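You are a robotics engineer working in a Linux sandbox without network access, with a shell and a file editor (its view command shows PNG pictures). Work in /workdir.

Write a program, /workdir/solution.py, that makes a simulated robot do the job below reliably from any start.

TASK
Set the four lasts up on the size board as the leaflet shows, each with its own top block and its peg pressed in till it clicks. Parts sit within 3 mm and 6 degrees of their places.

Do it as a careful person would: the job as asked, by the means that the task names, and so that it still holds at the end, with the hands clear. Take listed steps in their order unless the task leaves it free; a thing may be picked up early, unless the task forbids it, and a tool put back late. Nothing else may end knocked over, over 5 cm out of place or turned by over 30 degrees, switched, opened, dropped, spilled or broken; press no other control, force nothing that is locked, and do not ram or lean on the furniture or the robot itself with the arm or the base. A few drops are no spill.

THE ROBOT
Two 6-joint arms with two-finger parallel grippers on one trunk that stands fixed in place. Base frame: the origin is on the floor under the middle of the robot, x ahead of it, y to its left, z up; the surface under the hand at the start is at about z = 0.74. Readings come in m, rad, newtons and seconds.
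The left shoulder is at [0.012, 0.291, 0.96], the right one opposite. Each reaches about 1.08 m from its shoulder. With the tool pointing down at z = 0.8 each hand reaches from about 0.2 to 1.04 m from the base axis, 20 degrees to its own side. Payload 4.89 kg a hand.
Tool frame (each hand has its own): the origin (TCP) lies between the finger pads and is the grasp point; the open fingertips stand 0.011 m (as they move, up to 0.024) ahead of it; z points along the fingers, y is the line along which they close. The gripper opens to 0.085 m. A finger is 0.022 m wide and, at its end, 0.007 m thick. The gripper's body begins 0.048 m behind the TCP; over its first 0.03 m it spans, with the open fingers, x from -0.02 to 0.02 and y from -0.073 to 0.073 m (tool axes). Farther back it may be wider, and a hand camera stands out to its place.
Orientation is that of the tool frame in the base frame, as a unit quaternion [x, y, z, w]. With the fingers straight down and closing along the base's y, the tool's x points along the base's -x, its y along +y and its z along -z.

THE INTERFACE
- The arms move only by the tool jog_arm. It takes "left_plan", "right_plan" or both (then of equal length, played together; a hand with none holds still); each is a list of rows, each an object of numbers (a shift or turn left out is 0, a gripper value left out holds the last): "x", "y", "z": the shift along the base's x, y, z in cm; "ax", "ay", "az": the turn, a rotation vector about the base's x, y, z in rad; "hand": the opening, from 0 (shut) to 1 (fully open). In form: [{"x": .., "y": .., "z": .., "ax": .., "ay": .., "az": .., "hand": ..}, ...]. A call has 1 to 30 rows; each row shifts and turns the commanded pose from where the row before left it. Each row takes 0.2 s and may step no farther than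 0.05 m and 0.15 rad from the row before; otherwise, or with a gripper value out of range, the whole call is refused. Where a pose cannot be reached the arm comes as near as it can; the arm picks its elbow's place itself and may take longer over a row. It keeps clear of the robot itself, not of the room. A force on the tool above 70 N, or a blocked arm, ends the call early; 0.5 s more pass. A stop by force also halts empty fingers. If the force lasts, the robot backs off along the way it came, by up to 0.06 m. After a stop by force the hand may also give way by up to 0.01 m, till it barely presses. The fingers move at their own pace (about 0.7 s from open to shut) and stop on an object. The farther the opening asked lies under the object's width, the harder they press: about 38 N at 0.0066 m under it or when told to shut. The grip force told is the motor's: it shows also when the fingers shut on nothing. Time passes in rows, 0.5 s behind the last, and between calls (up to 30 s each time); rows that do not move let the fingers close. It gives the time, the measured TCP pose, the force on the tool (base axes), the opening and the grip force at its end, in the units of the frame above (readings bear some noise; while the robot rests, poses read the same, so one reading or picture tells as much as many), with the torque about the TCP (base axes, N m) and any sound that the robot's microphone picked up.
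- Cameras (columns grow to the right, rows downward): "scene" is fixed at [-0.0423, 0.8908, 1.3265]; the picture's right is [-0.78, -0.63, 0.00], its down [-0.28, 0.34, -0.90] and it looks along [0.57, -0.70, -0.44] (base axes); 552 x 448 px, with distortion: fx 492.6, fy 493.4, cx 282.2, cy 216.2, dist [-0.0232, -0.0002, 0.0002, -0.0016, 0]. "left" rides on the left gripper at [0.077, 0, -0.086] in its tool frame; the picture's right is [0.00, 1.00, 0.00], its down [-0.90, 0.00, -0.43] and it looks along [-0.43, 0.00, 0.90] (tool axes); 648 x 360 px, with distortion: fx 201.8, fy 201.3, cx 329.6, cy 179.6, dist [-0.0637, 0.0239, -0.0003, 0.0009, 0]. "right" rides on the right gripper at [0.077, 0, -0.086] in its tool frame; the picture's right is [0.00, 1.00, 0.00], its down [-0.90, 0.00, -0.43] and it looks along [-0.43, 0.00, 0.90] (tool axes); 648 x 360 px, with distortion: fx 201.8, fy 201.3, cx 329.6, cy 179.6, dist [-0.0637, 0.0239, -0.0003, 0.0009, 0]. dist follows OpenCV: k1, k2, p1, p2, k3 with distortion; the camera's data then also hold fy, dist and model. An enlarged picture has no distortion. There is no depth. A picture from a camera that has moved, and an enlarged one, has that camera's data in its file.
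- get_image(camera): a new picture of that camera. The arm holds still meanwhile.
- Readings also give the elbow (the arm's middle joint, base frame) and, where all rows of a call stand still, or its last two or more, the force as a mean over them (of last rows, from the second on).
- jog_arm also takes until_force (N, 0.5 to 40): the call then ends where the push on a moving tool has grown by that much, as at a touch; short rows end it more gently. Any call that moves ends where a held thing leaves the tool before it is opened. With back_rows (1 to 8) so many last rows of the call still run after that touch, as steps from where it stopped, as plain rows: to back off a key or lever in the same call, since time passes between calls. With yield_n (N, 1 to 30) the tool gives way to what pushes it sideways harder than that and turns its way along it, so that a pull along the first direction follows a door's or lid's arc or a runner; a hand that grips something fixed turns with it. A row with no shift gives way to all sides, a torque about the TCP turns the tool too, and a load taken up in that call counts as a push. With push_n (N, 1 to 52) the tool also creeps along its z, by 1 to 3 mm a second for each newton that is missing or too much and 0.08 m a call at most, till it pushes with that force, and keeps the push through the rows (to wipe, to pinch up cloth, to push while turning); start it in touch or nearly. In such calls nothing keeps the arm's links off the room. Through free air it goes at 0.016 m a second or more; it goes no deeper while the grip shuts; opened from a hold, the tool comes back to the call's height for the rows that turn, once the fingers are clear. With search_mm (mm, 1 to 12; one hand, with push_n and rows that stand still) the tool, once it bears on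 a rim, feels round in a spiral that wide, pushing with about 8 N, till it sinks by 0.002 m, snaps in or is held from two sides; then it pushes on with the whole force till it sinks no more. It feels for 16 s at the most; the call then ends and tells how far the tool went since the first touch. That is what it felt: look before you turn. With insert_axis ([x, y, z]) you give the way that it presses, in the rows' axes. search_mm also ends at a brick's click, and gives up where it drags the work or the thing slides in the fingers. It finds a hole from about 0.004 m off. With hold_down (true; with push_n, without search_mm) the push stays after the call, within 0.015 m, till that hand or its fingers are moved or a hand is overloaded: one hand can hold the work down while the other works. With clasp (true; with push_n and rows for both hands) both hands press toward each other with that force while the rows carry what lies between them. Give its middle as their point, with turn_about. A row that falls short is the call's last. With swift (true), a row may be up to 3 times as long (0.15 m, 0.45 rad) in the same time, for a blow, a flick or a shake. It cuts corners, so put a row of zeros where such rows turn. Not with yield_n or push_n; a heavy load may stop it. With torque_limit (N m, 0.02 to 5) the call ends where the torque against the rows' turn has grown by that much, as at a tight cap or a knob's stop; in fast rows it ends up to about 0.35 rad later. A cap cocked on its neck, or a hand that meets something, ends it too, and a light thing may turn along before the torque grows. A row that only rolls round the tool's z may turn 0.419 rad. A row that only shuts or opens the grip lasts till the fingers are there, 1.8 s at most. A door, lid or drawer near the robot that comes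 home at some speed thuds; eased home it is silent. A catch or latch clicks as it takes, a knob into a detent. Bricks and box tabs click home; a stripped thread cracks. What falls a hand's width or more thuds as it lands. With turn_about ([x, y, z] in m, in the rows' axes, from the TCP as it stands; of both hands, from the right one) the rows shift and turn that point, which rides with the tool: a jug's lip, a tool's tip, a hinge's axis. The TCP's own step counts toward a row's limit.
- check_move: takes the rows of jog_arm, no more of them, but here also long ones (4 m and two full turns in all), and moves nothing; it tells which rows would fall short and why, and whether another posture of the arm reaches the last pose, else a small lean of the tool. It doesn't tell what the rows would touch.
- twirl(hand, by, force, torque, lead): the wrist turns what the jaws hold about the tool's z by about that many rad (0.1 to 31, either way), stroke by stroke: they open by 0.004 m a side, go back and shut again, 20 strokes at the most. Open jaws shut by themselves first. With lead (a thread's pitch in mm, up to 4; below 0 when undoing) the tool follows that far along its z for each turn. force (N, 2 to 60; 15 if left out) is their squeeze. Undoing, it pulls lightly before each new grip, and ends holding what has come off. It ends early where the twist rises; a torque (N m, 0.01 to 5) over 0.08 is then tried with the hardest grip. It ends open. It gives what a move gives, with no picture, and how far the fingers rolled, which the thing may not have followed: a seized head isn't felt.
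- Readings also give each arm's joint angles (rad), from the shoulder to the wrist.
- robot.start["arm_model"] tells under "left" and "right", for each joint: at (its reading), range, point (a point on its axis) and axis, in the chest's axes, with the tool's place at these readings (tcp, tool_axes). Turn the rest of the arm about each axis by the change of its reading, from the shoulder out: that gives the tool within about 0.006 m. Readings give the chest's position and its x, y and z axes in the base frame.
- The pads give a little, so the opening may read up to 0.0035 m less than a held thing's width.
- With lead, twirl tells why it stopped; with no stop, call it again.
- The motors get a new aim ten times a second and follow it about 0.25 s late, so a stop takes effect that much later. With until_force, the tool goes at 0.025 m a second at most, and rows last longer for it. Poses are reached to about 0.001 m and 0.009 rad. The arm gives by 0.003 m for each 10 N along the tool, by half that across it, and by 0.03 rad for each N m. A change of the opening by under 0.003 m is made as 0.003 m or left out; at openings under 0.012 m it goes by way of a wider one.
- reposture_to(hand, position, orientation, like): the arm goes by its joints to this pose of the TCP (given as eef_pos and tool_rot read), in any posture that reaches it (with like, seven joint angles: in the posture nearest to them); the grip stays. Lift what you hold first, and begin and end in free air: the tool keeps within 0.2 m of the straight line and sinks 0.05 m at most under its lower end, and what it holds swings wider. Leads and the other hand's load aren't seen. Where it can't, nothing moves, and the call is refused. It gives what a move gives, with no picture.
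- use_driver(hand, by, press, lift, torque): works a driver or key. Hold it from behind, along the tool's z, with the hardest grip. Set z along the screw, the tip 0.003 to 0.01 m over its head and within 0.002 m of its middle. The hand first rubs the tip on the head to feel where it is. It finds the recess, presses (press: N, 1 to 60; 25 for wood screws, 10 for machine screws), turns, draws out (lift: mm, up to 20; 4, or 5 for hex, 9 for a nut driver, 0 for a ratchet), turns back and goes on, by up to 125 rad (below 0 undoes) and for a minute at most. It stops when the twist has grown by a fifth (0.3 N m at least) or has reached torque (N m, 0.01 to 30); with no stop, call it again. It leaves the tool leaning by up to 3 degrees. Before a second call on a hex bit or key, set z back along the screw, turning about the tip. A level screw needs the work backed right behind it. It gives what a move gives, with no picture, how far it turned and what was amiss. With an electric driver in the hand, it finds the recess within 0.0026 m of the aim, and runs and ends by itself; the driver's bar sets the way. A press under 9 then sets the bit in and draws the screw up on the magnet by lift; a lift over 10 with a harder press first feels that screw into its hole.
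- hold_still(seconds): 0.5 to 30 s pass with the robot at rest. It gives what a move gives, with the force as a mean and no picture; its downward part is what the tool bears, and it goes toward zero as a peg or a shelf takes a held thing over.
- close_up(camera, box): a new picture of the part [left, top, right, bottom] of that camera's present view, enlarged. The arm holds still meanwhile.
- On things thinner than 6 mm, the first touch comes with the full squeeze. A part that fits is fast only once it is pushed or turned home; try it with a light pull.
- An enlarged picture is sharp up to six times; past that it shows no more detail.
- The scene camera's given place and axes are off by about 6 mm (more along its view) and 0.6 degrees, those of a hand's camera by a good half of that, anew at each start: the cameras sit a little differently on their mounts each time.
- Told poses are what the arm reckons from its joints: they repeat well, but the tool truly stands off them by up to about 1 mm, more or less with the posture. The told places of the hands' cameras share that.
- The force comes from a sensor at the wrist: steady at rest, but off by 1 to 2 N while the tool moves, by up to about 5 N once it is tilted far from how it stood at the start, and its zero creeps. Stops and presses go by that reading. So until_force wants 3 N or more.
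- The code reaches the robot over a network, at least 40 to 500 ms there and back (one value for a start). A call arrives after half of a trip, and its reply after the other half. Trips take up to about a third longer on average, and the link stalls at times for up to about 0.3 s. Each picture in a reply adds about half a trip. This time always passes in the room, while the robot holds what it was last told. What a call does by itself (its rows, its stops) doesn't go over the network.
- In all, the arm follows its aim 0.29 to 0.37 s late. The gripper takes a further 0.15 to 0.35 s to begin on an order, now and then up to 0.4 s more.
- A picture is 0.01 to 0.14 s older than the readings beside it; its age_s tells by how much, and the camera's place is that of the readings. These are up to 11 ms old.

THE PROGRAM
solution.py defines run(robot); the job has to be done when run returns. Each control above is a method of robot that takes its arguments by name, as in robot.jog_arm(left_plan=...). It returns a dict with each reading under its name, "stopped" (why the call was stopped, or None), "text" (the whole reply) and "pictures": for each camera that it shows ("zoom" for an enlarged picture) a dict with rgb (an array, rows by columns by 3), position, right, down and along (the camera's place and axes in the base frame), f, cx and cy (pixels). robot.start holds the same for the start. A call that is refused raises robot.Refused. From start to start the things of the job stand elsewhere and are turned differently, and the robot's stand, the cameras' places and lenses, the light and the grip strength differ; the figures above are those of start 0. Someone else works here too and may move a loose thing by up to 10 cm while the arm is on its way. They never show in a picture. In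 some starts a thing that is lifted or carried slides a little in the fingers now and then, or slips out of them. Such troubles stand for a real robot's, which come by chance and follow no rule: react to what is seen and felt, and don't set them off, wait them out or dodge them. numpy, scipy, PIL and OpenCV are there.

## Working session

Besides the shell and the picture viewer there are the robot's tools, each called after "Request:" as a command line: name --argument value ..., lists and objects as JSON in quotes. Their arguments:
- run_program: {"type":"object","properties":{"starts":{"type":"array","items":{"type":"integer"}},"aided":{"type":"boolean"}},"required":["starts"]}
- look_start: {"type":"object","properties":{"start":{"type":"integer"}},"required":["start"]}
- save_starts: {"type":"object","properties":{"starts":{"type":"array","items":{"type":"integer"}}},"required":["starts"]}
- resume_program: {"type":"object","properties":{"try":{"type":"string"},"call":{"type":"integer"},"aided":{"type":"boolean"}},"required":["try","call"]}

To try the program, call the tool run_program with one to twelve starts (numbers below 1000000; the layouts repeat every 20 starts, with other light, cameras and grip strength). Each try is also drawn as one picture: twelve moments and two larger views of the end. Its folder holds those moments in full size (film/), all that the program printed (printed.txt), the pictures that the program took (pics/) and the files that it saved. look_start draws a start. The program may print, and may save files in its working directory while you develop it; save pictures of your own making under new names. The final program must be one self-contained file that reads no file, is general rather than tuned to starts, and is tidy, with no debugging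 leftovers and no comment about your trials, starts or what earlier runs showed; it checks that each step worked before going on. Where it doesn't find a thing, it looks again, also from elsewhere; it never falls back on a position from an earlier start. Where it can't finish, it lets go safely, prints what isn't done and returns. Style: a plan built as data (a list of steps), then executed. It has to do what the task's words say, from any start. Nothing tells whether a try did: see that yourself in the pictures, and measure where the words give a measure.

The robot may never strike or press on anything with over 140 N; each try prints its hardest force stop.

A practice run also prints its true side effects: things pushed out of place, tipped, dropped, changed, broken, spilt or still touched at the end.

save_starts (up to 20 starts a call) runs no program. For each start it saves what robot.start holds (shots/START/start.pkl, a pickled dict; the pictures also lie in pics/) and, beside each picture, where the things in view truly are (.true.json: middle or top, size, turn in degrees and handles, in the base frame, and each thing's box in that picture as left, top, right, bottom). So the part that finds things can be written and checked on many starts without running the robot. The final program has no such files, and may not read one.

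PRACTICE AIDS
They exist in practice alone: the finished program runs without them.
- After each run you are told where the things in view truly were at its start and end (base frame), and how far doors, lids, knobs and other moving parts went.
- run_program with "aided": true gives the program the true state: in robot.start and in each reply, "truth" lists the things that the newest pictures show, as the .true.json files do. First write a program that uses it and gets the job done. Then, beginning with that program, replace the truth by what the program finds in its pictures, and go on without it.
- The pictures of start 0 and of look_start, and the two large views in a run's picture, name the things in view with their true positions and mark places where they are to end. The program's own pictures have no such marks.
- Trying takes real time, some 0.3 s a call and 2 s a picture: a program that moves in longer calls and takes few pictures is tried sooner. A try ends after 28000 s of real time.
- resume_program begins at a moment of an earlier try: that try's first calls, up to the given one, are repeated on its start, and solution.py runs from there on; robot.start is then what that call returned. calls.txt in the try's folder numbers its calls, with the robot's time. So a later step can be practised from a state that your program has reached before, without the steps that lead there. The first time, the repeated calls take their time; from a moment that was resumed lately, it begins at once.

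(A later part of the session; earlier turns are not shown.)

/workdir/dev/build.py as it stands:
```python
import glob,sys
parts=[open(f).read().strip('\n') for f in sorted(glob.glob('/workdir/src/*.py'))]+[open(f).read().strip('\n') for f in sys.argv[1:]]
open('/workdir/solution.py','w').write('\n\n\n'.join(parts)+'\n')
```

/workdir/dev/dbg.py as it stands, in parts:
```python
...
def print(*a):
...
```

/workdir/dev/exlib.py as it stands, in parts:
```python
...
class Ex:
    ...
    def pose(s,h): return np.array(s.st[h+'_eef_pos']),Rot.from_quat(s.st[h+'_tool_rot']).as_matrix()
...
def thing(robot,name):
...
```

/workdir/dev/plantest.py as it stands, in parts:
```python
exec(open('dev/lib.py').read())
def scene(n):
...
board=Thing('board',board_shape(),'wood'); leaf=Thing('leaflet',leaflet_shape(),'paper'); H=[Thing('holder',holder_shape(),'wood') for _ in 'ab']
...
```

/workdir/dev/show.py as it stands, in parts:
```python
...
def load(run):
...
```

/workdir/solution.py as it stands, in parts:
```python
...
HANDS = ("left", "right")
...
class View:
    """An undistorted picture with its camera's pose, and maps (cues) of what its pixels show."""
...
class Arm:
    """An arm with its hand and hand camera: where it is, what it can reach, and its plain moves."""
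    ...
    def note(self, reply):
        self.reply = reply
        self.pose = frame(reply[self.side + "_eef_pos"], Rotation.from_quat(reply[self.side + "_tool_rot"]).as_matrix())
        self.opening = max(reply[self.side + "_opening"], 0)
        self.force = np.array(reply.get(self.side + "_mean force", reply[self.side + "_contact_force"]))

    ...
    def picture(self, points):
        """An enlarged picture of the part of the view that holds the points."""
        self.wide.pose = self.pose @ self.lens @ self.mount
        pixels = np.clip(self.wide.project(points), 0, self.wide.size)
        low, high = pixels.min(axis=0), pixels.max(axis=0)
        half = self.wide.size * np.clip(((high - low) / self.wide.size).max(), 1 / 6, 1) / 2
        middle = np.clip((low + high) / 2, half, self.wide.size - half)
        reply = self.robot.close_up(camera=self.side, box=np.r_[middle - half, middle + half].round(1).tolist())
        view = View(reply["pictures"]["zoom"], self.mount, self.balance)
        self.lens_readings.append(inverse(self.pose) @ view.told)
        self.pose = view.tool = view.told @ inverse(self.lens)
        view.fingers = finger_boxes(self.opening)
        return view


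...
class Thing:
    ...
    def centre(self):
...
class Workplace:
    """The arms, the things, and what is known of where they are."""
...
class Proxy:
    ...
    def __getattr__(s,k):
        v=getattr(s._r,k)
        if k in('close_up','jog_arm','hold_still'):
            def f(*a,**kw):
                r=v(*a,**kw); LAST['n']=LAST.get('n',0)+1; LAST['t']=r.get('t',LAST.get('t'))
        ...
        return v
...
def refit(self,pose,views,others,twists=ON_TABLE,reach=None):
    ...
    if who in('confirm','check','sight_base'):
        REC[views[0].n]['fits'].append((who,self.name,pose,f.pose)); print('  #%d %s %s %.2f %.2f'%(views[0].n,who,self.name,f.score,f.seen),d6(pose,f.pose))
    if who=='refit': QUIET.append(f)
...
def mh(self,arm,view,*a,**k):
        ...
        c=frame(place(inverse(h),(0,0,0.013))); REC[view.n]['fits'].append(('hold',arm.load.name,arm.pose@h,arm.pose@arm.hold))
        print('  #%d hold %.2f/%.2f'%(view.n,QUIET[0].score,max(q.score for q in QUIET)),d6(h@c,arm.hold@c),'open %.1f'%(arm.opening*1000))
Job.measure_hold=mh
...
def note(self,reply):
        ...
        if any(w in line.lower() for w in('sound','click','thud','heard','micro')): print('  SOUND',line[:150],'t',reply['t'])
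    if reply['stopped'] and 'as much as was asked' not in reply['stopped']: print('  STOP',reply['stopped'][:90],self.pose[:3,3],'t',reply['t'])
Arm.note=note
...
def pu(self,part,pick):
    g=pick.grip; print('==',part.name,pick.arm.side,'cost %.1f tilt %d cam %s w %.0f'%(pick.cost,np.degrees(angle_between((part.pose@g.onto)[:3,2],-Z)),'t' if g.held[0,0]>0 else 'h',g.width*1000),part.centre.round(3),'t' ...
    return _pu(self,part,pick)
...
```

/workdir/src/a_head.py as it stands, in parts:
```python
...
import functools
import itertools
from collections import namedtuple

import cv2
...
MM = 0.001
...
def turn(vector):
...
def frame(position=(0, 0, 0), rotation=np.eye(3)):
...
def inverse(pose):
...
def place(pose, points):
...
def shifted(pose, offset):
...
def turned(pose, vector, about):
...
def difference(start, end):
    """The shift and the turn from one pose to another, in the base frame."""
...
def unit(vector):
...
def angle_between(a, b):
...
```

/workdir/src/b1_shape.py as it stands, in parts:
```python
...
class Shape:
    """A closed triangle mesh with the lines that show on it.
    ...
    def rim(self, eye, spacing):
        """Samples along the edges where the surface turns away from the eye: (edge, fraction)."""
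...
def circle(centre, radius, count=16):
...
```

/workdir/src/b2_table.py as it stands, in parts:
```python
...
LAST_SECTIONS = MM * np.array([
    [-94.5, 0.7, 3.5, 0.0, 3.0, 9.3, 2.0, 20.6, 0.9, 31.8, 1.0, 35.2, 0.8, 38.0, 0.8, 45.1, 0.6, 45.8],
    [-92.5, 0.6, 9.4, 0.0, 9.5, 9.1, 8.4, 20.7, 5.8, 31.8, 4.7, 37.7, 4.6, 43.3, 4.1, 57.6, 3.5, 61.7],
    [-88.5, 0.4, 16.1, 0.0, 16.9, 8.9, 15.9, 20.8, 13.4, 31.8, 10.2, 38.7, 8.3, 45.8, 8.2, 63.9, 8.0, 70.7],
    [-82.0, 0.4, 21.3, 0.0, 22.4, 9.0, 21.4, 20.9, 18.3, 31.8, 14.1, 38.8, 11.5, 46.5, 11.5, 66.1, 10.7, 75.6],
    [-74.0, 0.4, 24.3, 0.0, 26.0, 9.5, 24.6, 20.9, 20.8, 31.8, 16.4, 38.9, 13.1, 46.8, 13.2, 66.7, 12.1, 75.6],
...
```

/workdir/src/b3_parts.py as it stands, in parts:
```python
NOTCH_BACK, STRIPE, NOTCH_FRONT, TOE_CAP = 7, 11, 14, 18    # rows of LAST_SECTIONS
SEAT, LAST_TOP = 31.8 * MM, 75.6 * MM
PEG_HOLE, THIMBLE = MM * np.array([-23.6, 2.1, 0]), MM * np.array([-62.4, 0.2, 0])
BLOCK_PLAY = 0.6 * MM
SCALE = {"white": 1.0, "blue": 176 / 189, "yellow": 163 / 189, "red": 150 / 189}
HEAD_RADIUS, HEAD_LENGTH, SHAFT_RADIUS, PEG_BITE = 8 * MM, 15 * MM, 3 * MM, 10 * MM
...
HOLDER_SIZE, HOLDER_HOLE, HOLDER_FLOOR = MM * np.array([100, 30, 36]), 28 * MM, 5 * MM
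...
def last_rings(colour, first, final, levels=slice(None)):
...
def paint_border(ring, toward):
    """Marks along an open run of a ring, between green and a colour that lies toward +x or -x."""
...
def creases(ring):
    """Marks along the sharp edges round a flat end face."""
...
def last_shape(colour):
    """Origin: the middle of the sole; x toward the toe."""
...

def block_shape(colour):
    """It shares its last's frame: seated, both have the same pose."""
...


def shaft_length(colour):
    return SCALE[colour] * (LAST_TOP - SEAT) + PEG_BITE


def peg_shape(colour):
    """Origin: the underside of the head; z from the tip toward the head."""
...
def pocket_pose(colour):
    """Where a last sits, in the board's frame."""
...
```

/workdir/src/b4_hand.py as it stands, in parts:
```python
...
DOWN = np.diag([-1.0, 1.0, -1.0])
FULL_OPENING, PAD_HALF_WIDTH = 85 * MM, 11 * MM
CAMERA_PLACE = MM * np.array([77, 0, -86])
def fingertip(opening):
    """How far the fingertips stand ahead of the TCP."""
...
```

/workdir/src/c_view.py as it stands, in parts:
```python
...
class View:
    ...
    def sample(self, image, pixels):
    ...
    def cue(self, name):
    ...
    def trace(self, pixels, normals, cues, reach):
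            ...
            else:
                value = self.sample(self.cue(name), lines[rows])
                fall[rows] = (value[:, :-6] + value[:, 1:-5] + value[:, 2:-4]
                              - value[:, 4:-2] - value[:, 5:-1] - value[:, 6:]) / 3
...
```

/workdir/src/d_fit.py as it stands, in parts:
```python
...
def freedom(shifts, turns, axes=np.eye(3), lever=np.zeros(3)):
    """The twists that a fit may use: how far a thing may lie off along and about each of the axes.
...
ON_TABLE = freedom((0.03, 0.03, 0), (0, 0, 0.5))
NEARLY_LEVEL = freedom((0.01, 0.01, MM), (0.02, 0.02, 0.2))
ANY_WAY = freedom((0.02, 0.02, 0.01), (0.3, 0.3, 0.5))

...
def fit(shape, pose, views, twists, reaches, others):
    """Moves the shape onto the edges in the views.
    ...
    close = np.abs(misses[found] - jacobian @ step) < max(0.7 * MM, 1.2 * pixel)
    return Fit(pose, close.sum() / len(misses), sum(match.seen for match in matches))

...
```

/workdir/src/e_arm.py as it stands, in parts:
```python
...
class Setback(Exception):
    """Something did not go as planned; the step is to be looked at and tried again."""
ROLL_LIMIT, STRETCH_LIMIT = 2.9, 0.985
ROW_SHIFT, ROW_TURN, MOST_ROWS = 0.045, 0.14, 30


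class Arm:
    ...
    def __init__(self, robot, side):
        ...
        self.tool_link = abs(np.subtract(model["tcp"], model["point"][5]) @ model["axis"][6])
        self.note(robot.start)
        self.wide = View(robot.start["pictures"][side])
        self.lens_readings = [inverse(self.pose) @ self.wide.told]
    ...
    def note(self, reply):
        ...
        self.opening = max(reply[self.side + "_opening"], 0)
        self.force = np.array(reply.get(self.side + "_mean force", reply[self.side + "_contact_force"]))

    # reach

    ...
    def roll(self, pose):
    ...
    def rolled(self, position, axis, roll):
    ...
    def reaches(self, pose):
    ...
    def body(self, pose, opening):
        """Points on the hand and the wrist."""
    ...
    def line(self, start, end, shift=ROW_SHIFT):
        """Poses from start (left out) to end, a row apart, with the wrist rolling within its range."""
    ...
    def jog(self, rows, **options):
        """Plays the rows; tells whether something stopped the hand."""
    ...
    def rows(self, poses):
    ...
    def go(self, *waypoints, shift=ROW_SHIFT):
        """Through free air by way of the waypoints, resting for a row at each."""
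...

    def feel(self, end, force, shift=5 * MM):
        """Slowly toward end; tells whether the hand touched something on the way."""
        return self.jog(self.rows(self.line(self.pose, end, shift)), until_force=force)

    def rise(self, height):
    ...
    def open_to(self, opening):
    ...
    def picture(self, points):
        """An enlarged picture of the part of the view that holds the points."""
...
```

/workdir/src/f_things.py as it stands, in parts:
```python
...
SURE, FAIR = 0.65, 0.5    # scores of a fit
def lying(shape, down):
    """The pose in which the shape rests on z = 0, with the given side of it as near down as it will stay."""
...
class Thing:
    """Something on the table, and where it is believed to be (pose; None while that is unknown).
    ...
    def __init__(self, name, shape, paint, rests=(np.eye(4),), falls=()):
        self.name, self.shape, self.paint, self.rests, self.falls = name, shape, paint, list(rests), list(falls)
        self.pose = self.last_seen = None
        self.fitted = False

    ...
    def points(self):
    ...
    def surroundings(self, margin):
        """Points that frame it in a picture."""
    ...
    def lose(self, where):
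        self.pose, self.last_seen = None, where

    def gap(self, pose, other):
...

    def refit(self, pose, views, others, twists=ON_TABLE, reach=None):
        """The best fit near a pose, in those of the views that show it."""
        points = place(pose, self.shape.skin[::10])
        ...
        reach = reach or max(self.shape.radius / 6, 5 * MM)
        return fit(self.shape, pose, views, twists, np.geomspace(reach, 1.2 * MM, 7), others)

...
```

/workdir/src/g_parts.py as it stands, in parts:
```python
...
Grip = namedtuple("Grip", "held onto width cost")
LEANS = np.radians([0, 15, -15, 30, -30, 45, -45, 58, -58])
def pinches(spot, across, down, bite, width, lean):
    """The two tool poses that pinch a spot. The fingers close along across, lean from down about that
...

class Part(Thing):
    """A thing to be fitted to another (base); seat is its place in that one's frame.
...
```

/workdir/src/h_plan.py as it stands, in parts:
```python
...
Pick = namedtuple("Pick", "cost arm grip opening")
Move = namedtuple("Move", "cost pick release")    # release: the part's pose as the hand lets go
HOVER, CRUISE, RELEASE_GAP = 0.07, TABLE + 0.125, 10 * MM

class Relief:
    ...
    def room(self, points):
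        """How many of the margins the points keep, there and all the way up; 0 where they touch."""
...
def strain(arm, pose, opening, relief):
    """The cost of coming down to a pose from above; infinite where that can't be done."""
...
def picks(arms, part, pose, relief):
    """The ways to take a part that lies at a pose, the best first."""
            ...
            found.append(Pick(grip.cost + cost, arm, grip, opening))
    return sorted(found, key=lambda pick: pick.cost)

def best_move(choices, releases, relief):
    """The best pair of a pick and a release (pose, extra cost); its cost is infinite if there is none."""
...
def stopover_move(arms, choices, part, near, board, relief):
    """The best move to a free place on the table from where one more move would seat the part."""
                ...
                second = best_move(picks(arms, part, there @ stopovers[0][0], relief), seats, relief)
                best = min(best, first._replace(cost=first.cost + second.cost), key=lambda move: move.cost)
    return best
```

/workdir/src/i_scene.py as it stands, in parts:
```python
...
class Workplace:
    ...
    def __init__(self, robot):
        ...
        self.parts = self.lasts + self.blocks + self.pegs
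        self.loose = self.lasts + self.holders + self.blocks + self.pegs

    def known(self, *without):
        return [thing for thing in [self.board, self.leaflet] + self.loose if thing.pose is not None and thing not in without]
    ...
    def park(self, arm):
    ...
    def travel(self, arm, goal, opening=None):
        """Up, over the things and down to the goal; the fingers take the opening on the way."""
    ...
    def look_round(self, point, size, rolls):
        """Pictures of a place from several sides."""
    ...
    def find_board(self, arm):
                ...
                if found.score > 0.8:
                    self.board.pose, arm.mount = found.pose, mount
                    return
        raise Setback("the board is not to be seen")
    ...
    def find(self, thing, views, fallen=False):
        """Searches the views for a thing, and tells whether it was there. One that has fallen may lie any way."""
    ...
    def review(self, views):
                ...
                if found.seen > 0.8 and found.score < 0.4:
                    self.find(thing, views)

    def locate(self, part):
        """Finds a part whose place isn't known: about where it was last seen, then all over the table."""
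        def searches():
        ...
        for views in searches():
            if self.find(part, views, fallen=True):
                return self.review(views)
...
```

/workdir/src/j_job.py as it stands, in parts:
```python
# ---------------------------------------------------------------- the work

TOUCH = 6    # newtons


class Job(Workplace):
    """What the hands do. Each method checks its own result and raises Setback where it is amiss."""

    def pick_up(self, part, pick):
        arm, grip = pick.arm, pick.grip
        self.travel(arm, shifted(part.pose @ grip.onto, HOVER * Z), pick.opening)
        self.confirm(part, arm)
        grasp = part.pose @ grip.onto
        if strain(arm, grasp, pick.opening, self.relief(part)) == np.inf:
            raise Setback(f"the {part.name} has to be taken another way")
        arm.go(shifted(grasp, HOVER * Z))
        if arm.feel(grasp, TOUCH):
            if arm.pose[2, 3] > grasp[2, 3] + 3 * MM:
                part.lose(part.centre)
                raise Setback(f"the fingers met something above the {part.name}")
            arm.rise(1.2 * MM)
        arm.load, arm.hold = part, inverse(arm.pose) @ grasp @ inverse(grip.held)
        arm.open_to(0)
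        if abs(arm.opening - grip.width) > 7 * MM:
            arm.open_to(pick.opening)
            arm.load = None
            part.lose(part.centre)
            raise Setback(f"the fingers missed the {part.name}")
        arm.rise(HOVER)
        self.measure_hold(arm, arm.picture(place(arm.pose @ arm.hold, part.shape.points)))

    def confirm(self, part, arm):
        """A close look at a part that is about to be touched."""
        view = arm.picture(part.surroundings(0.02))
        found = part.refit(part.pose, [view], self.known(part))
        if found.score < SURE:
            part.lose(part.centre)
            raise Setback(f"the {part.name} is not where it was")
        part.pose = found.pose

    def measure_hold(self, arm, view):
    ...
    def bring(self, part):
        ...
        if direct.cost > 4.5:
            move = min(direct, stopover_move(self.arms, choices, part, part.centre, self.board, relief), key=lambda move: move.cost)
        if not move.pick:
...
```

View /workdir/pics/c.png

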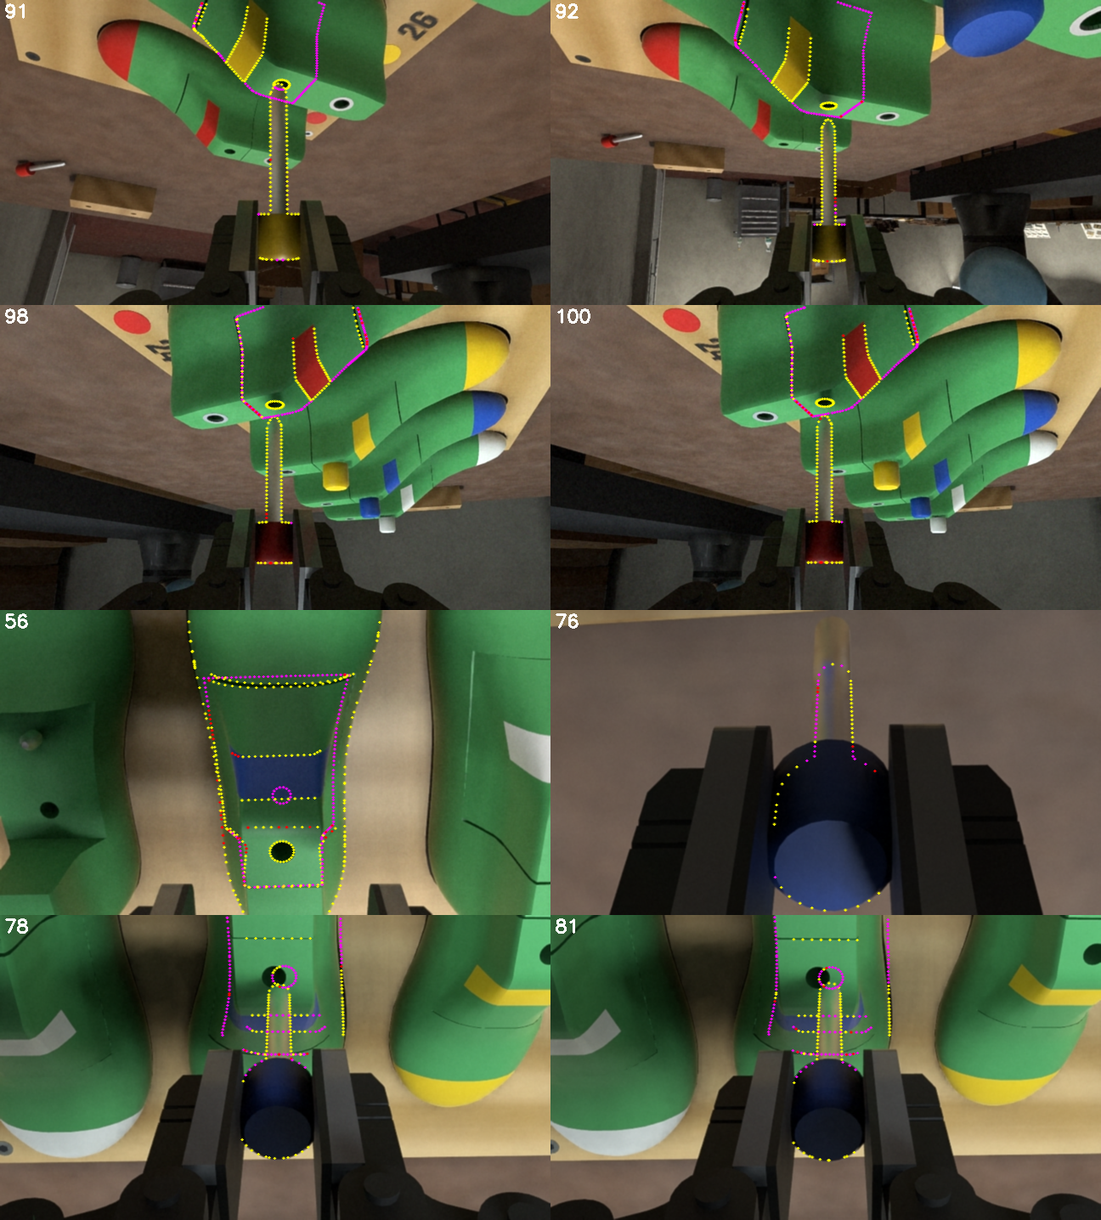

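```bash
cd /workdir && python3 - <<'E'
import re
def sub(path,old,new):
    s=open(path).read(); assert s.count(old)==1,(path,old[:50],s.count(old)); open(path,'w').write(s.replace(old,new))
sub('src/a_head.py','from collections import namedtuple','from collections import Counter, namedtuple')
s=open('src/b3_parts.py').read()
a=s.index('def block_shape'); b=s.index('def shaft_length')
s=s[:a]+'''def block_shapes(colour):
    """The block with all its lines, with those that show once it is seated, and with its peg hole alone.

    It shares its last's frame: seated, both have the same pose.
    """
    rings = last_rings(colour, NOTCH_BACK, NOTCH_FRONT, slice(3, None))
    rings[0, :, 0] += BLOCK_PLAY
    rings[-1, :, 0] -= BLOCK_PLAY
    stripe, paints = STRIPE - NOTCH_BACK, (len(rings) - 1) * ["green"]
    paints[stripe] = 2 * ["green"] + 5 * [colour] + 3 * ["green"]
    hole = [(circle(SCALE[colour] * (PEG_HOLE + LAST_TOP * Z), 3.7 * MM, 36)[::-1], Z, "light")]
    top = hole + paint_border(rings[stripe, 2:-2], 1) + paint_border(rings[stripe + 1, 2:-2], -1)
    return (Shape([(rings, paints)], top + creases(rings[0]) + creases(rings[-1])),
            Shape([(rings, paints)], top, rimmed=False), Shape([(rings, paints)], hole, rimmed=False))


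'''+s[b:]
open('src/b3_parts.py','w').write(s)
sub('src/c_view.py','''            else:
                value = self.sample(self.cue(name), lines[rows])''','''                if name == "steel":    # the edge of a glint has steel outside it, too
                    fall[rows] *= 1 - self.sample(self.cue(name), lines[rows])[:, 5:-1]
            else:
                value = self.sample(self.cue(name), lines[rows])''')
sub('src/d_fit.py','close.sum() / len(misses), sum','close.sum() / (len(misses) + 3), sum')
sub('src/d_fit.py','''NEARLY_LEVEL = freedom((0.01, 0.01, MM), (0.02, 0.02, 0.2))
''','''NEARLY_THERE = freedom((2 * MM, 2 * MM, 0), (0, 0, 0.01))
''')
sub('src/e_arm.py','''0.025:
                return
''','''0.025:
                self.pose = waypoints[-1]    # a small step is made more exactly than it is read
                return
''')
sub('src/e_arm.py','''        self.force = np.array(reply.get(self.side + "_mean force", reply[self.side + "_contact_force"]))
''','''        self.force = np.array(reply.get(self.side + "_mean force", reply[self.side + "_contact_force"]))
        self.clicks += any(word in reply["text"].partition("heard:")[2] for word in ("snap", "click"))
''')
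sub('src/e_arm.py','''        self.note(robot.start)
''','''        self.clicks = 0    # how many have been heard during its moves
        self.note(robot.start)
''')
sub('src/e_arm.py','''    def feel(self, end, force, shift=5 * MM):
        """Slowly toward end; tells whether the hand touched something on the way."""
        return self.jog(self.rows(self.line(self.pose, end, shift)), until_force=force)
''','''    def feel_down(self, depth, force=TOUCH, shift=5 * MM):
        """Slowly straight down; tells whether the hand touched something on the way."""
        count = int(np.ceil(depth / shift))
        return self.jog(count * [{"z": -100 * depth / count}], until_force=force)
''')
sub('src/e_arm.py','''0.045, 0.14, 30
''','''0.045, 0.14, 30
TOUCH = 6    # newtons
''')
sub('src/f_things.py','''        self.pose = self.last_seen = None
''','''        self.seated_shape = shape    # the lines that show on it once it is in its place
        self.pose = self.last_seen = None
''')
sub('src/f_things.py','''        self.pose, self.last_seen = None, where
''','''        self.pose, self.last_seen, self.fitted = None, where, False
''')
sub('src/f_things.py','''twists=ON_TABLE, reach=None):
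        """The best fit near a pose, in those of the views that show it."""''','''twists=ON_TABLE, reach=None, shape=None):
        """The best fit near a pose, in those of the views that show it; shape: only some of its lines."""''')
sub('src/f_things.py','return fit(self.shape, pose,','return fit(shape or self.shape, pose,')
s=open('src/g_parts.py').read()
s=s[:s.index('class Part(Thing)')]+'''def on_table(shape, tilt):
    """The pose in which the shape, so tilted, touches z = 0."""
    return frame(-(shape.points @ turn(tilt)[2]).min() * Z, turn(tilt))


class Part(Thing):
    """A thing to be fitted to another (base); seat is its place in that one's frame, and target holds
    the lines on that one by which it is aimed.

    STATIONS: where it pauses on its way in, from the place of release. AIMS: the offsets of one try after
    another. SHORT: how far above the place of release it may come to a stop. PLAY: the twists by which it
    may lie off its seat, and LEEWAY the shift and the tilt up to which it then counts as seated.
    """

    def __init__(self, name, colour, shape, base, seat, rests, falls):
        super().__init__(name, shape, colour, rests, falls)
        self.colour, self.scale, self.base, self.seat, self.target = colour, SCALE[colour], base, seat, base.shape

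    def releases(self):
        """The poses at which the hand may let go of it, in the base's frame."""
        return [self.seat]

    def places(self):
        """The poses at which it may then come to rest."""
        return [self.seat]

    def stopovers(self):
        """The poses at which it may be let go on z = 0 to be gripped anew, with the cost of each."""
        return [(on_table(self.shape, 0 * X), 0)] + [(on_table(self.shape, 0.45 * axis), 3) for axis in (X, -X, Y, -Y)]


class Last(Part):
    """It is aimed a little ahead: its toe is rounded below, while its heel would catch on the pocket's rim."""
    STATIONS = MM * np.array([(0, 0, 25), (0, 0, 12), (0, 0, 10)])
    AIMS = MM * np.array([(1.2, 0, 0), (2.2, 0, 0), (1.5, 1, 0), (1.5, -1, 0)])
    SHORT, PLAY, LEEWAY = 2.2 * MM, freedom((0.01, 0.01, MM), (0.02, 0.02, 0.2)), (2.8 * MM, 0.02)

    def __init__(self, colour, board):
        shape = last_shape(colour)
        super().__init__(f"{colour} last", colour, shape, board, pocket_pose(colour), [frame()],
                         [lying(shape, down) for down in (Y, -Y)])

    def grips(self, pose):
        """Best by the waist, where it balances; else by the neck above the heel, across or lengthwise."""
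        scale, wall = self.scale, self.scale * LAST_SECTIONS[NOTCH_BACK, 0]
        ways = [((wall + 24 * MM, scale * 2.7 * MM, 15 * MM), Y, 6 * MM, scale * 58 * MM, LEANS[LEANS >= 0], 0),
                ((wall - 12 * MM, scale * MM, scale * 60 * MM), Y, scale * 13 * MM, scale * 28 * MM, LEANS, 3 * scale ** 6),
                (scale * MM * np.array([-65, 1, 58]), X, scale * 13 * MM, scale * 55 * MM, LEANS, 7)]
        return [Grip(tool, tool, width, extra + 6 * lean ** 2 + 0.7 * (tool[0, 0] < -0.1))
                for spot, across, bite, width, leans, extra in ways for lean in leans
                for tool in pinches(np.array(spot), across, -Z, bite, width, lean)]


class Block(Part):
    """It is brought back against the last's neck, which gives way and guides it down."""
    STATIONS = MM * np.array([(3, 0, 52), (4, 0, 21), (0, 0, 20)])
    AIMS = MM * np.array([(-1.6, 0, 0), (-2.6, 0, 0), (-2, 1, 0), (-2, -1, 0)])
    SHORT, PLAY, LEEWAY = 3 * MM, freedom((3 * MM, 3 * MM, 0), (0, 0, 0.02)), (2.8 * MM, 0.02)

    def __init__(self, colour, last):
        shape, top, self.hole = block_shapes(colour)
        super().__init__(f"{colour} top block", colour, shape, last, frame(), [lying(shape, -Z)],
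                         [lying(shape, down) for down in (Y, -Y, -X, X + Z)])
        self.seated_shape = top

    def grips(self, pose):
        """Across the ridge, ahead of the back face, if need be with the hand askew; or by the end faces."""
        scale, (back, _, foot), (front, *_) = self.scale, self.shape.points.min(axis=0), self.shape.points.max(axis=0)
        grips, width = [], scale * 38 * MM
        for lean, ahead in itertools.product(LEANS, MM * np.array([0, 3, 6])):
            spot = np.array([ahead - 16.5 * MM, scale * 2.6 * MM, scale * 52 * MM])
            for tool, skew in itertools.product(pinches(spot, Y, -Z, scale * 8 * MM, width, lean), (0, 0.17, -0.17)):
                grips.append(Grip(tool, turned(tool, skew * X, spot), width,
                                  10 * lean ** 2 + 200 * ahead + 15 * abs(skew) + 0.5 * (tool[0, 0] < 0)))
        spot = np.array([(back + front) / 2, scale * 1.6 * MM, foot + 9 * MM])
        return grips + [Grip(tool, tool, front - back, 2 + 3 * lean ** 2) for lean in LEANS
                        for tool in pinches(spot, X, -Z, 6.5 * MM, front - back, lean)]


class Peg(Part):
    ENTRY = 24 * MM    # how deep the hand puts it in before letting go
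    STATIONS = np.outer(ENTRY + MM * np.array([18, 7, 5]), Z)
    AIMS = MM * np.array([(0, 0, 0), (0, 0, 0), (1, 1, 0), (-1, -1, 0), (1, -1, 0), (-1, 1, 0)])
    SHORT, PLAY, LEEWAY = 12 * MM, freedom((MM, MM, 4 * MM), (0.02, 0.02, 0)), (7 * MM, 0.12)

    def __init__(self, colour, block):
        shape, self.length = peg_shape(colour), shaft_length(colour)
        super().__init__(f"{colour} peg", colour, shape, block, frame(SCALE[colour] * (PEG_HOLE + LAST_TOP * Z)),
                         [lying(shape, X), frame((HOLDER_FLOOR + self.length) * Z)], [on_table(shape, 0.9 * Y)])
        self.target, self.clicked = block.hole, False

    def lose(self, where):
        super().lose(where)
        self.clicked = False

    def gap(self, pose, other):
        axis = np.outer([HEAD_LENGTH, -self.length], Z)
        return np.linalg.norm(place(pose, axis) - place(other, axis), axis=1).max()

    def releases(self):
        return [self.seat @ frame((self.length - self.ENTRY) * Z, turn(spin * Z)) for spin in np.radians(range(0, 360, 20))]

    def places(self):
        return [shifted(self.seat, height * Z) for height in np.arange(0, self.length - 0.01, 7 * MM)]

    def stopovers(self):
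        return [(self.rests[0], 0), (on_table(self.shape, 1.1 * Y), 3), (on_table(self.shape, 0.6 * Y), 6)]

    def grips(self, pose):
        """By the head, so that the camera sees the shaft; a lying peg with a lean, to stand it up.
        Where there is no room for that, by the shaft or by the head's two faces."""
        head, width, down = HEAD_LENGTH / 2 * Z, 2 * HEAD_RADIUS, -pose[2, :3]
        if abs(down[2]) > 0.7:
            ways = [(head, turn(spin * Z) @ Y, -Z, 6.3 * MM, width, lean, 2 * lean ** 2)
                    for spin in np.radians(range(0, 180, 30)) for lean in LEANS[:5]]
        else:
            across = unit(np.cross(down, Z))
            ways = [(head, across, down, 6.3 * MM, width, lean, 0) for lean in np.radians([0, 20, 30, 40, 50, -20, -30, -40, -50])]
            ways += [(-14 * MM * Z, across, down, 3.5 * MM, 2 * SHAFT_RADIUS, lean, 8) for lean in LEANS[:5]]
            for lean, offset in itertools.product(LEANS[:5], MM * np.array([0, 5, -5])):
                slant = turn(lean * Z) @ np.cross(Z, across)
                ways.append((head - 6 * MM * slant + offset * np.cross(slant, Z), Z, slant, 2.3 * MM, HEAD_LENGTH, 0, 8 + 100 * abs(offset)))
        return [Grip(tool, tool, width, cost + 15 * max(0.4 - angle_between(head - place(tool, CAMERA_PLACE), -Z), 0))
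                for *way, width, lean, cost in ways for tool in pinches(*way, width, lean)]
'''
open('src/g_parts.py','w').write(s)
sub('src/h_plan.py','first._replace(cost=first.cost + second.cost)','first._replace(cost=first.cost + min(second.cost, 50))')
sub('src/i_scene.py','''                    self.board.pose, arm.mount = found.pose, mount
''','''                    self.board.pose, self.board.fitted, arm.mount = found.pose, True, mount
''')
sub('src/i_scene.py','''    def locate(self, part):
        """Finds a part whose place isn't known: about where it was last seen, then all over the table."""''','''    def seated(self, part, views):
        """Tells whether the views show a part in its place, and notes its pose if they do."""
        base, others = part.base, self.known(part, part.base)
        if not base.fitted:
            return False
        cover = Thing(part.name, part.shape, part.paint)
        cover.pose = base.pose @ part.seat
        sighted = base.refit(base.pose, views, others + [cover], NEARLY_THERE, 3.5 * MM, base.seated_shape)
        seats = [(sighted.pose if sighted.score > FAIR else base.pose) @ pose for pose in part.places()]
        found, seat = max(((part.refit(seat, views, others + [base], part.PLAY, 3.5 * MM, part.seated_shape), seat)
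                           for seat in seats), key=lambda pair: pair[0].score)
        shift, twist = place(found.pose, part.shape.centre) - place(seat, part.shape.centre), difference(seat, found.pose)[3:]
        if found.score < FAIR or np.any(np.greater([np.linalg.norm(shift), np.linalg.norm(twist[:2])], part.LEEWAY)):
            return False
        part.pose, part.fitted = shifted(turned(seat, twist[2] * Z, place(seat, part.shape.centre)), shift * (1, 1, 0)), True
        return True

    def locate(self, part):
        """Finds a part whose place isn't known: about where it was last seen, then all over the table."""''')
sub('src/i_scene.py','if self.find(part, views, fallen=True):','if self.seated(part, views) or self.find(part, views, fallen=True):')
open('src/j_job.py','w').write('''# ---------------------------------------------------------------- the work

PRESSES = (15, 22, 30, 38, 45, 52)    # newtons


class Job(Workplace):
    """What the hands do. Each method checks its own result and raises Setback where it is amiss."""

    inspected = False

    def pick_up(self, part, pick):
        arm, grip = pick.arm, pick.grip
        self.travel(arm, shifted(part.pose @ grip.onto, HOVER * Z), pick.opening)
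        self.confirm(part, arm)
        grasp = part.pose @ grip.onto
        if strain(arm, grasp, pick.opening, self.relief(part)) == np.inf:
            raise Setback(f"the {part.name} has to be taken another way")
        arm.go(shifted(grasp, HOVER * Z))
        if arm.feel_down(HOVER):
            if arm.pose[2, 3] > grasp[2, 3] + 3 * MM:
                part.lose(part.centre)
                raise Setback(f"the fingers met something above the {part.name}")
            arm.rise(1.2 * MM)
            grasp[2, 3] = arm.pose[2, 3]
        arm.load, arm.hold = part, inverse(grasp) @ part.pose @ grip.onto @ inverse(grip.held)
        arm.open_to(0)
        if arm.opening < EMPTY or abs(arm.opening - grip.width) > 8 * MM:
            arm.open_to(pick.opening)
            arm.load = None
            part.lose(part.centre)
            raise Setback(f"the fingers missed the {part.name}")
        arm.rise(HOVER)
        self.measure_hold(arm)

    def confirm(self, part, arm):
        """A close look at a part that is about to be touched."""
        view = arm.picture(part.surroundings(0.02))
        found = part.refit(part.pose, [view], self.known(part))
        if found.score < FAIR:
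            part.lose(part.centre)
            raise Setback(f"the {part.name} is not where it was")
        part.pose = found.pose

    def measure_hold(self, arm):
        """Measures how the part sits in the fingers, where it may have swung or slid.
        Gives the view, and whether it showed the part."""
        part = arm.load
        part.pose = arm.pose @ arm.hold
        view = arm.picture(part.surroundings(0.015))
        axes, expected, others = arm.pose[:3, :3], arm.pose @ arm.hold, self.known(part)
        pads = place(arm.pose, (fingertip(arm.opening) - 7 * MM) * Z)

        def refit(pose, slide, swing_, reach):
            twists = freedom((slide, MM, slide), (0.02, swing_, 0.04), axes, place(pose, part.shape.centre) - pads)
            return part.refit(pose, [view], others, twists, reach)

        def merit(found):
            return found.score - 0.25 * part.gap(found.pose, expected) / part.shape.radius

        found = refit(expected, 0.7 * MM, 0.015, 2.2 * MM)
        if found.score < 0.8:
            slid = max((refit(shifted(turned(expected, angle * axes[:, 1], pads), axes @ (x, 0, z)), 4 * MM, 0.15, 6 * MM)
                        for x, z, angle in itertools.product((0, -7 * MM, 7 * MM), (0, 8 * MM), (0, -0.2, 0.2))), key=merit)
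            if merit(slid) > merit(found) + 0.06:
                found = slid
        if found.score > FAIR:
            part.pose, arm.hold = found.pose, inverse(arm.pose) @ found.pose
        return view, found.score > FAIR

    def take_aim(self, arm):
        """Measures, in one picture, the part in the hand and the thing it goes into; gives that one's pose."""
        part, base = arm.load, arm.load.base
        view, shown = self.measure_hold(arm)
        if not shown:
            raise Setback(f"the {part.name} is not to be seen in the fingers")
        found = base.refit(base.pose, [view], self.known(base), NEARLY_THERE, 4 * MM, part.target)
        if found.score < 0.4:
            if base in self.parts:
                base.lose(base.centre)
            raise Setback(f"the {base.name} is not to be seen in its place")
        return found.pose

    def put_in(self, arm, release):
        """Lowers the part in the hand into its place by sight, lets go of it and looks whether it sits."""
        part, base = arm.load, arm.load.base.pose
        release, relief = inverse(base) @ release, self.relief(part)

        def station(offset):
            return base @ frame(offset) @ release @ inverse(arm.hold)

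        self.travel(arm, station(part.STATIONS[0]))
        for aim in part.AIMS:
            for offset in part.STATIONS[1:]:
                base = self.take_aim(arm)
                if not arm.reaches(station(offset)) or relief.room(arm.body(station(2 * MM * Z), arm.opening)) == 0:
                    raise Setback(f"the {part.name} has shifted too far in the fingers")
                arm.go(station(offset + aim), shift=0.015)
            bottom = arm.pose[2, 3] - part.STATIONS[-1][2]
            arm.feel_down(part.STATIONS[-1][2] + 3 * MM, shift=3 * MM)
            if arm.pose[2, 3] < bottom + part.SHORT:
                self.let_go(arm)
                if self.seated(part, [arm.picture(part.surroundings(0.03))]):
                    return
                return part.lose(part.centre)
            arm.rise(bottom + part.STATIONS[0][2] - arm.pose[2, 3])
        raise Setback(f"the {part.name} does not go in")

    def put_down(self, arm, release):
        """Sets the part in the hand on the table; where it settles has to be seen."""
        part = arm.load
        self.travel(arm, shifted(release @ inverse(arm.hold), 0.04 * Z))
        arm.feel_down(0.055)
        self.let_go(arm)
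        part.lose(part.centre)

    def let_go(self, arm):
        arm.load.pose = arm.pose @ arm.hold
        arm.open_to(arm.opening + RELEASE_GAP)
        arm.load = None
        arm.rise(0.06)

    def bring(self, part):
        """Carries a part to its place, or to the table where it has to be gripped anew."""
        if part.pose is None:
            self.locate(part)
        if part.fitted:
            return
        relief = self.relief(part)
        choices = picks(self.arms, part, part.pose, relief)
        move = direct = best_move(choices, [(part.base.pose @ pose, 0) for pose in part.releases()], relief)
        if direct.cost > 5:
            move = min(direct, stopover_move(self.arms, choices, part, part.centre, self.board, relief), key=cost_of)
        if not move.pick:
            part.lose(part.centre)
            raise Setback(f"there is no way to take the {part.name}")
        self.inspected = False
        self.pick_up(part, move.pick)
        (self.put_in if move is direct else self.put_down)(move.pick.arm, move.release)

    def press(self, peg):
        """Presses on a peg's head with the shut fingertips, harder and harder till it clicks."""
        head = place(peg.base.pose @ peg.seat, HEAD_LENGTH * Z)
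        arm = min(self.arms, key=lambda arm: np.linalg.norm(arm.pose[:3, 3] - head))
        relief, standing = self.relief(peg), peg.length - peg.ENTRY + peg.SHORT
        home = min((arm.rolled(head + fingertip(0) * Z, -Z, roll) for roll in np.arange(-2.5, 2.6, 0.5)),
                   key=lambda pose: strain(arm, pose, 0, relief) + 0.1 * abs(arm.roll(pose) - arm.roll(arm.pose)))
        self.travel(arm, shifted(home, (standing + 0.01) * Z), 0)
        clicks = arm.clicks
        if not arm.feel_down(standing + 0.015, 4):
            peg.lose(head)
            raise Setback(f"the {peg.name} is not in its hole")
        for force in PRESSES:
            arm.jog(8 * [{}], push_n=force)
            if arm.clicks > clicks:
                break
        peg.clicked = arm.pose[2, 3] < home[2, 3] + (4 if arm.clicks > clicks else 1.5) * MM
        arm.rise(0.06)
        if not peg.clicked:
            raise Setback(f"the {peg.name} does not click")
        peg.pose = peg.base.pose @ peg.seat

    def inspect(self):
        """Looks whether everything still sits in its place, and again from other sides where in doubt."""
        for column in zip(self.lasts, self.blocks, self.pegs):
            views = self.look_round(column[0].centre, 0.25, (0,))
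            for part in column:
                if not self.seated(part, views) and not self.seated(part, self.look_round(part.centre, 0.25, (-2, 2))):
                    part.lose(part.centre)
                    raise Setback(f"the {part.name} is out of its place")
        self.inspected = True

    def free_hands(self):
        """After a setback: notes what has left the fingers, and sets down what is still in them."""
        for arm in self.arms:
            if arm.load:
                part = arm.load
                arm.open_to(0)
                if arm.opening < EMPTY:
                    arm.load = None
                    part.lose(arm.pose[:3, 3])
                    continue
                pick = Pick(0, arm, Grip(inverse(arm.hold), None, arm.opening, 0), 0)
                move = stopover_move(self.arms, [pick], part, arm.pose[:3, 3], self.board, self.relief(part))
                if not move.pick:
                    raise Setback(f"there is no room to set the {part.name} down")
                self.put_down(arm, move.release)

    def withdraw(self):
        """Lowers whatever the hands still hold till it rests, lets go, and takes them out of the way."""
        for arm in self.arms:
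            try:
                if arm.load:
                    arm.feel_down(0.25)
                    self.let_go(arm)
                self.park(arm)
            except Setback as setback:
                print("Setback:", setback)


# ---------------------------------------------------------------- the plan

Step = namedtuple("Step", "title act done")
TRIES = 10    # for each step


def plan(job):
    def fitting(part):
        return Step(f"set the {part.name} in its place", lambda: job.bring(part), lambda: part.fitted)

    def pressing(peg):
        return Step(f"press the {peg.name} in till it clicks", lambda: job.press(peg), lambda: peg.clicked)

    return [Step("find the board and the parts", job.take_stock, lambda: job.stock_taken),
            *(fitting(part) for part in job.lasts + job.blocks),
            *(step for peg in job.pegs for step in (fitting(peg), pressing(peg))),
            Step("look the board over", job.inspect, lambda: job.inspected)]


def run(robot):
    job = Job(robot)
    steps, tries = plan(job), Counter()
    while (step := next((step for step in steps if not step.done()), None)) and tries[step.title] < TRIES:
        tries[step.title] += 1
        try:
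            job.free_hands()
            step.act()
        except (Setback, robot.Refused) as setback:
            print("Setback:", setback)
    job.withdraw()
    for step in steps:
        if not step.done():
            print("Not done:", step.title)
''')
sub('src/i_scene.py','''        self.loose = self.lasts + self.holders + self.blocks + self.pegs
''','''        self.loose = self.lasts + self.holders + self.blocks + self.pegs
        self.stock_taken = False
''')
sub('src/i_scene.py','''            self.find(thing, views)
        for part in self.parts:''','''            self.find(thing, views)
        self.stock_taken = True
        for part in self.parts:''')
sub('src/b4_hand.py','FULL_OPENING, PAD_HALF_WIDTH = 85 * MM, 11 * MM','FULL_OPENING, EMPTY, PAD_HALF_WIDTH = 85 * MM, 2.5 * MM, 11 * MM')
sub('src/h_plan.py','''HOVER, CRUISE''','''cost_of = operator.attrgetter("cost")
HOVER, CRUISE''')
s=open('src/h_plan.py').read().replace('key=lambda move: move.cost','key=cost_of').replace('key=lambda pick: pick.cost','key=cost_of'); open('src/h_plan.py','w').write(s)
sub('src/a_head.py','import itertools\n','import itertools\nimport operator\n')
open('dev/lib.py','a').write("\ndef block_shape(c): return block_shapes(c)[0]\n")
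E
cat dev/plantest.py
```

```text
exec(open('dev/lib.py').read())
def scene(n):
    P=pickle.load(open('/workdir/dev/prep.pkl','rb'))[n]['P']; return P
board=Thing('board',board_shape(),'wood'); leaf=Thing('leaflet',leaflet_shape(),'paper'); H=[Thing('holder',holder_shape(),'wood') for _ in 'ab']
L=[Last(c,board) for c in COLOURS]; Bk=[Block(c,l) for c,l in zip(COLOURS,L)]; Pg=[Peg(c,b) for c,b in zip(COLOURS,Bk)]
things=[board,leaf]+H+L+Bk+Pg
import os
cache=pickle.load(open('dev/poses.pkl','rb')) if os.path.exists('dev/poses.pkl') else {}
for n in map(int,sys.argv[1:]):
    if n not in cache:
        S,V,P=survey_set(n); board.pose=P['board']; known=[board]
        for t in [leaf]+L+H+Bk+Pg:
            def allowed(p):
                c=place(p,t.shape.centre); l=place(inverse(board.pose),c)[:2]
                return np.all(l>TABLE_LOW-0.1)&np.all(l<TABLE_HIGH) and not any(k.name==t.name and np.linalg.norm(k.centre-c)<0.05 for k in known)
            t.pose=t.search([v for v in V if (v.tag=='leaflet')==(t.name=='leaflet')],known,[shifted(r,TABLE*Z) for r in t.rests],allowed).pose; known.append(t)
        cache[n]=[t.pose for t in things]; pickle.dump(cache,open('dev/poses.pkl','wb'))
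    for t,p in zip(things,cache[n]): t.pose=p
    R=FakeRobot(n); arms=[Arm(R,h) for h in HANDS]; o=[]; t0=time.time()
    for p in L+Bk+Pg:
        rel=Relief(board,[t for t in things if t is not p]); ch=picks(arms,p,p.pose,rel); m=best_move(ch,[(p.base.pose@r,0) for r in p.releases()],rel); tag=''
        if not m.pick: m=stopover_move(arms,ch,p,p.centre,board,rel); tag='*'
        nm=p.name[0]+p.name.split()[-1][0].upper()
        if not m.pick: o.append(nm+' NONE')
        elif m.cost>2.9 or tag: g=m.pick.grip; o.append('%s%s%s%.1f/%d/%d%s'%(tag,nm,m.pick.arm.side[0],m.cost,np.degrees(angle_between((p.pose@g.onto)[:3,2],-Z)),np.degrees(angle_between((m.release@g.held)[:3,2],-Z)),'L' if g.width>0.04 else 'k' if g.onto is not g.held and abs(g.onto-g.held).max()>0.01 else ''))
        p.pose=p.base.pose@p.seat
    print(n,'%.1fs'%(time.time()-t0),*o,flush=True)
```

```bash
cd /workdir && sed -i 's/LEANS, 3 \* scale \*\* 6)/LEANS, 1.5 + 2 * scale ** 6)/' src/g_parts.py && python3 - <<'E'
s=open('dev/plantest.py').read()
s=s.replace("if not m.pick: m=stopover_move(arms,ch,p,p.centre,board,rel); tag='*'","if m.cost>5:\n            m2=stopover_move(arms,ch,p,p.centre,board,rel)\n            if m2.cost<m.cost: m=m2; tag='*'")
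s=s.replace("'L' if g.width>0.04 else","'w%.0f'%(g.width*1000)+('' if 0 else").replace("else ''))\n","else '')))\n")
open('dev/plantest.py','w').write(s)
E
(timeout 560 python3 dev/plantest.py 20 21 22 23 24 25 26 27 28 29 > /tmp/p1.txt 2>&1 &) ; timeout 560 python3 dev/plantest.py 30 31 32 33 34 35 36 37 38 39 > /tmp/p2.txt 2>&1; sleep 20; cat /tmp/p1.txt /tmp/p2.txt
```

```text
20 3.1s yPr3.1/29/53w16
21 6.7s bLr3.2/14/14w54 *rPl1.5/0/0w16
22 6.1s bLl3.4/0/0w26 *rPl3.0/0/0w16
23 2.8s
24 2.8s wLl3.3/15/14w58 bLr3.0/0/0w26
25 6.6s *yPr4.2/0/0w16
26 6.2s wLl3.8/0/0w28 *rPl11.0/6/6w15
27 2.6s rPl2.9/29/53w16
28 7.5s bLr3.2/14/14w54 yBr2.9/14/14w33 rBl9.0/9/0w30k
29 2.7s rLr3.5/14/14w22 wBr4.9/9/0w38k rPl4.4/19/63w16
30 10.6s bLr3.0/14/14w54 rLl3.4/0/0w46 *yBr9.9/31/29w33k *yPr11.4/16/16w15
31 2.6s bLr3.2/0/0w26 yLl3.1/0/0w24
32 7.8s *bBl3.6/14/14w57 yPr3.0/19/63w16
33 12.8s *bBl5.3/0/0w57 yBr3.3/14/14w33 *rBl2.7/0/0w30 yPr3.8/19/63w16 rPl4.9/50/33w16
34 8.0s *wBr3.8/14/14w61
35 2.8s bLr3.2/14/14w54 rBl3.1/0/0w30
36 2.4s yPl3.2/39/43w16
37 2.9s
38 8.5s *rBl4.7/0/0w48
39 2.7s wLl3.9/0/0w28 bLr3.5/0/0w26 wBr3.4/14/14w38 rPl4.9/30/53w16
```

```bash
cd /workdir && cat > dev/dbg.py <<'E'
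import pickle,time,sys
np.set_printoptions(suppress=True,precision=2,linewidth=200)
REC=[]; QUIET=[0]; LOG=open('dbg.txt','w'); _print=print; LAST={}
def print(*a):
    _print(*a,file=LOG); LOG.flush()
    if str(a[0]).startswith('Not done'): _print(*a)
class Proxy:
    def __init__(s,r): s._r=r
    def __getattr__(s,k):
        v=getattr(s._r,k)
        if k in('close_up','jog_arm','hold_still'):
            def f(*a,**kw):
                r=v(*a,**kw); LAST['n']=LAST.get('n',0)+1; LAST['t']=r.get('t',LAST.get('t'))
                if k=='close_up': LAST['truth']=r.get('truth')
                if 'push_n' in kw: print('  push',kw['push_n'],[round(r[h+'_eef_pos'][2]*1000,1) for h in HANDS if h+'_plan' in kw])
                return r
            return f
        return v
def d6(a,b):
    d=difference(a,b); return np.r_[d[:3]*1000,np.degrees(d[3:])].round(1)
def s6(a,b): return ' '.join('%g'%(x+0) for x in d6(a,b))
_pic=Arm.picture
_vi=View.__init__
def vi(self,picture,*a): _vi(self,picture,*a); self.raw=picture['rgb']; self.n=None
View.__init__=vi
def picture(self,points):
    before=self.pose
    v=_pic(self,points); v.n=len(REC); REC.append(dict(side=self.side,pic=dict(rgb=cv2.imencode('.png',np.uint8(v.raw))[1],position=v.told[:3,3],right=v.told[:3,0],down=v.told[:3,1],along=v.told[:3,2],f=v.f,cx=v.middle[0],cy=v.middle[1]),tool=v.tool,opening=self.opening,mount=self.mount,balance=self.balance,hold=self.hold,load=self.load and self.load.name,poses=[t.pose for t in [JOB.board,JOB.leaflet]+JOB.loose],fitted=[t.fitted for t in [JOB.board,JOB.leaflet]+JOB.loose],truth=LAST.get('truth'),fits=[],track=d6(before,self.pose),call=LAST['n'])); return v
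Arm.picture=picture
_re=Thing.refit
def refit(self,pose,views,others,twists=ON_TABLE,reach=None,shape=None):
    f=_re(self,pose,views,others,twists,reach,shape); who=sys._getframe(1).f_code.co_name
    if who in('confirm','take_aim'):
        REC[views[0].n]['fits'].append((who,self.name,pose,f.pose)); print('  #%d %s %s %.2f %.2f'%(views[0].n,who,self.name.split()[-1],f.score,f.seen),s6(pose,f.pose))
    if who in('refit','seated','<genexpr>'): QUIET.append((f,pose,self))
    return f
Thing.refit=refit
_mh=Job.measure_hold
def mh(self,arm):
    h=arm.hold; del QUIET[:]
    view,shown=_mh(self,arm)
    c=frame(place(inverse(h),(0,0,0.013))); REC[view.n]['fits'].append(('hold',arm.load.name,arm.pose@h,arm.pose@arm.hold))
    print('  #%d hold %.2f/%.2f'%(view.n,QUIET[0][0].score,max(q[0].score for q in QUIET)),s6(h@c,arm.hold@c),'open %.1f'%(arm.opening*1000),'' if shown else 'UNSEEN')
    return view,shown
Job.measure_hold=mh
_se=Workplace.seated
def se(self,part,views):
    del QUIET[:]; r=_se(self,part,views)
    own=[q for q in QUIET if q[2] is part]
    if own:
        f,seat,_=max(own,key=lambda q:q[0].score); c=frame(part.shape.centre)
        if f.seen>0:
            print('  #%d seated %s %s base %.2f own %.2f'%(views[0].n,part.name,r or 'NO',QUIET[0][0].score,f.score),s6(seat@c,f.pose@c))
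            for v in views: REC[v.n]['fits'].append(('seated',part.name,seat,f.pose))
    return r
Workplace.seated=se
_feel=Arm.feel_down
def feel(self,depth,*a,**k):
    p=self.pose; t=_feel(self,depth,*a,**k); who=sys._getframe(1).f_code.co_name
    if who!='pick_up' or t: print('  feel',who,t,'left %.1f'%((depth+self.pose[2,3]-p[2,3])*1000),self.force)
    return t
Arm.feel_down=feel
_note=Arm.note
def note(self,reply):
    _note(self,reply)
    for line in reply['text'].splitlines():
        if 'heard' in line: print('  SOUND',line[:100],repr(reply.get('heard')))
    if reply['stopped'] and 'as much as was asked' not in reply['stopped']: print('  STOP',reply['stopped'][:90],self.pose[:3,3],'t',reply['t'])
Arm.note=note
_pu=Job.pick_up
def pu(self,part,pick):
    g=pick.grip; print('==',part.name,pick.arm.side,'cost %.1f tilt %d cam %s w %.0f'%(pick.cost,np.degrees(angle_between((part.pose@g.onto)[:3,2],-Z)),'t' if g.held[0,0]>0 else 'h',g.width*1000),part.centre.round(3),'t',LAST['t'],'call',LAST['n'])
    return _pu(self,part,pick)
Job.pick_up=pu
_find=Workplace.find
def find(self,thing,views,fallen=False):
    r=_find(self,thing,views,fallen)
    if fallen or not r or sys._getframe(1).f_code.co_name=='review':
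        print('  find',thing.name,r,[v.n for v in views],(thing.centre.round(3).tolist(),'up',thing.pose[2,:3]) if r else '')
        if r:
            for v in views: REC[v.n]['fits'].append(('find',thing.name,thing.pose,thing.pose))
    return r
Workplace.find=find
_wi=Workplace.__init__
def wi(self,robot):
    global JOB; JOB=self; _wi(self,robot)
Workplace.__init__=wi
_run=run
def run(robot):
    try: _run(Proxy(robot))
    finally: pickle.dump(REC,open('log.pkl','wb'))
E
python3 dev/build.py dev/dbg.py && python3 -c "import ast;ast.parse(open('solution.py').read())"; python3 -m pyflakes solution.py 2>&1 | head
```

```text
python3.13: No module named pyflakes
```

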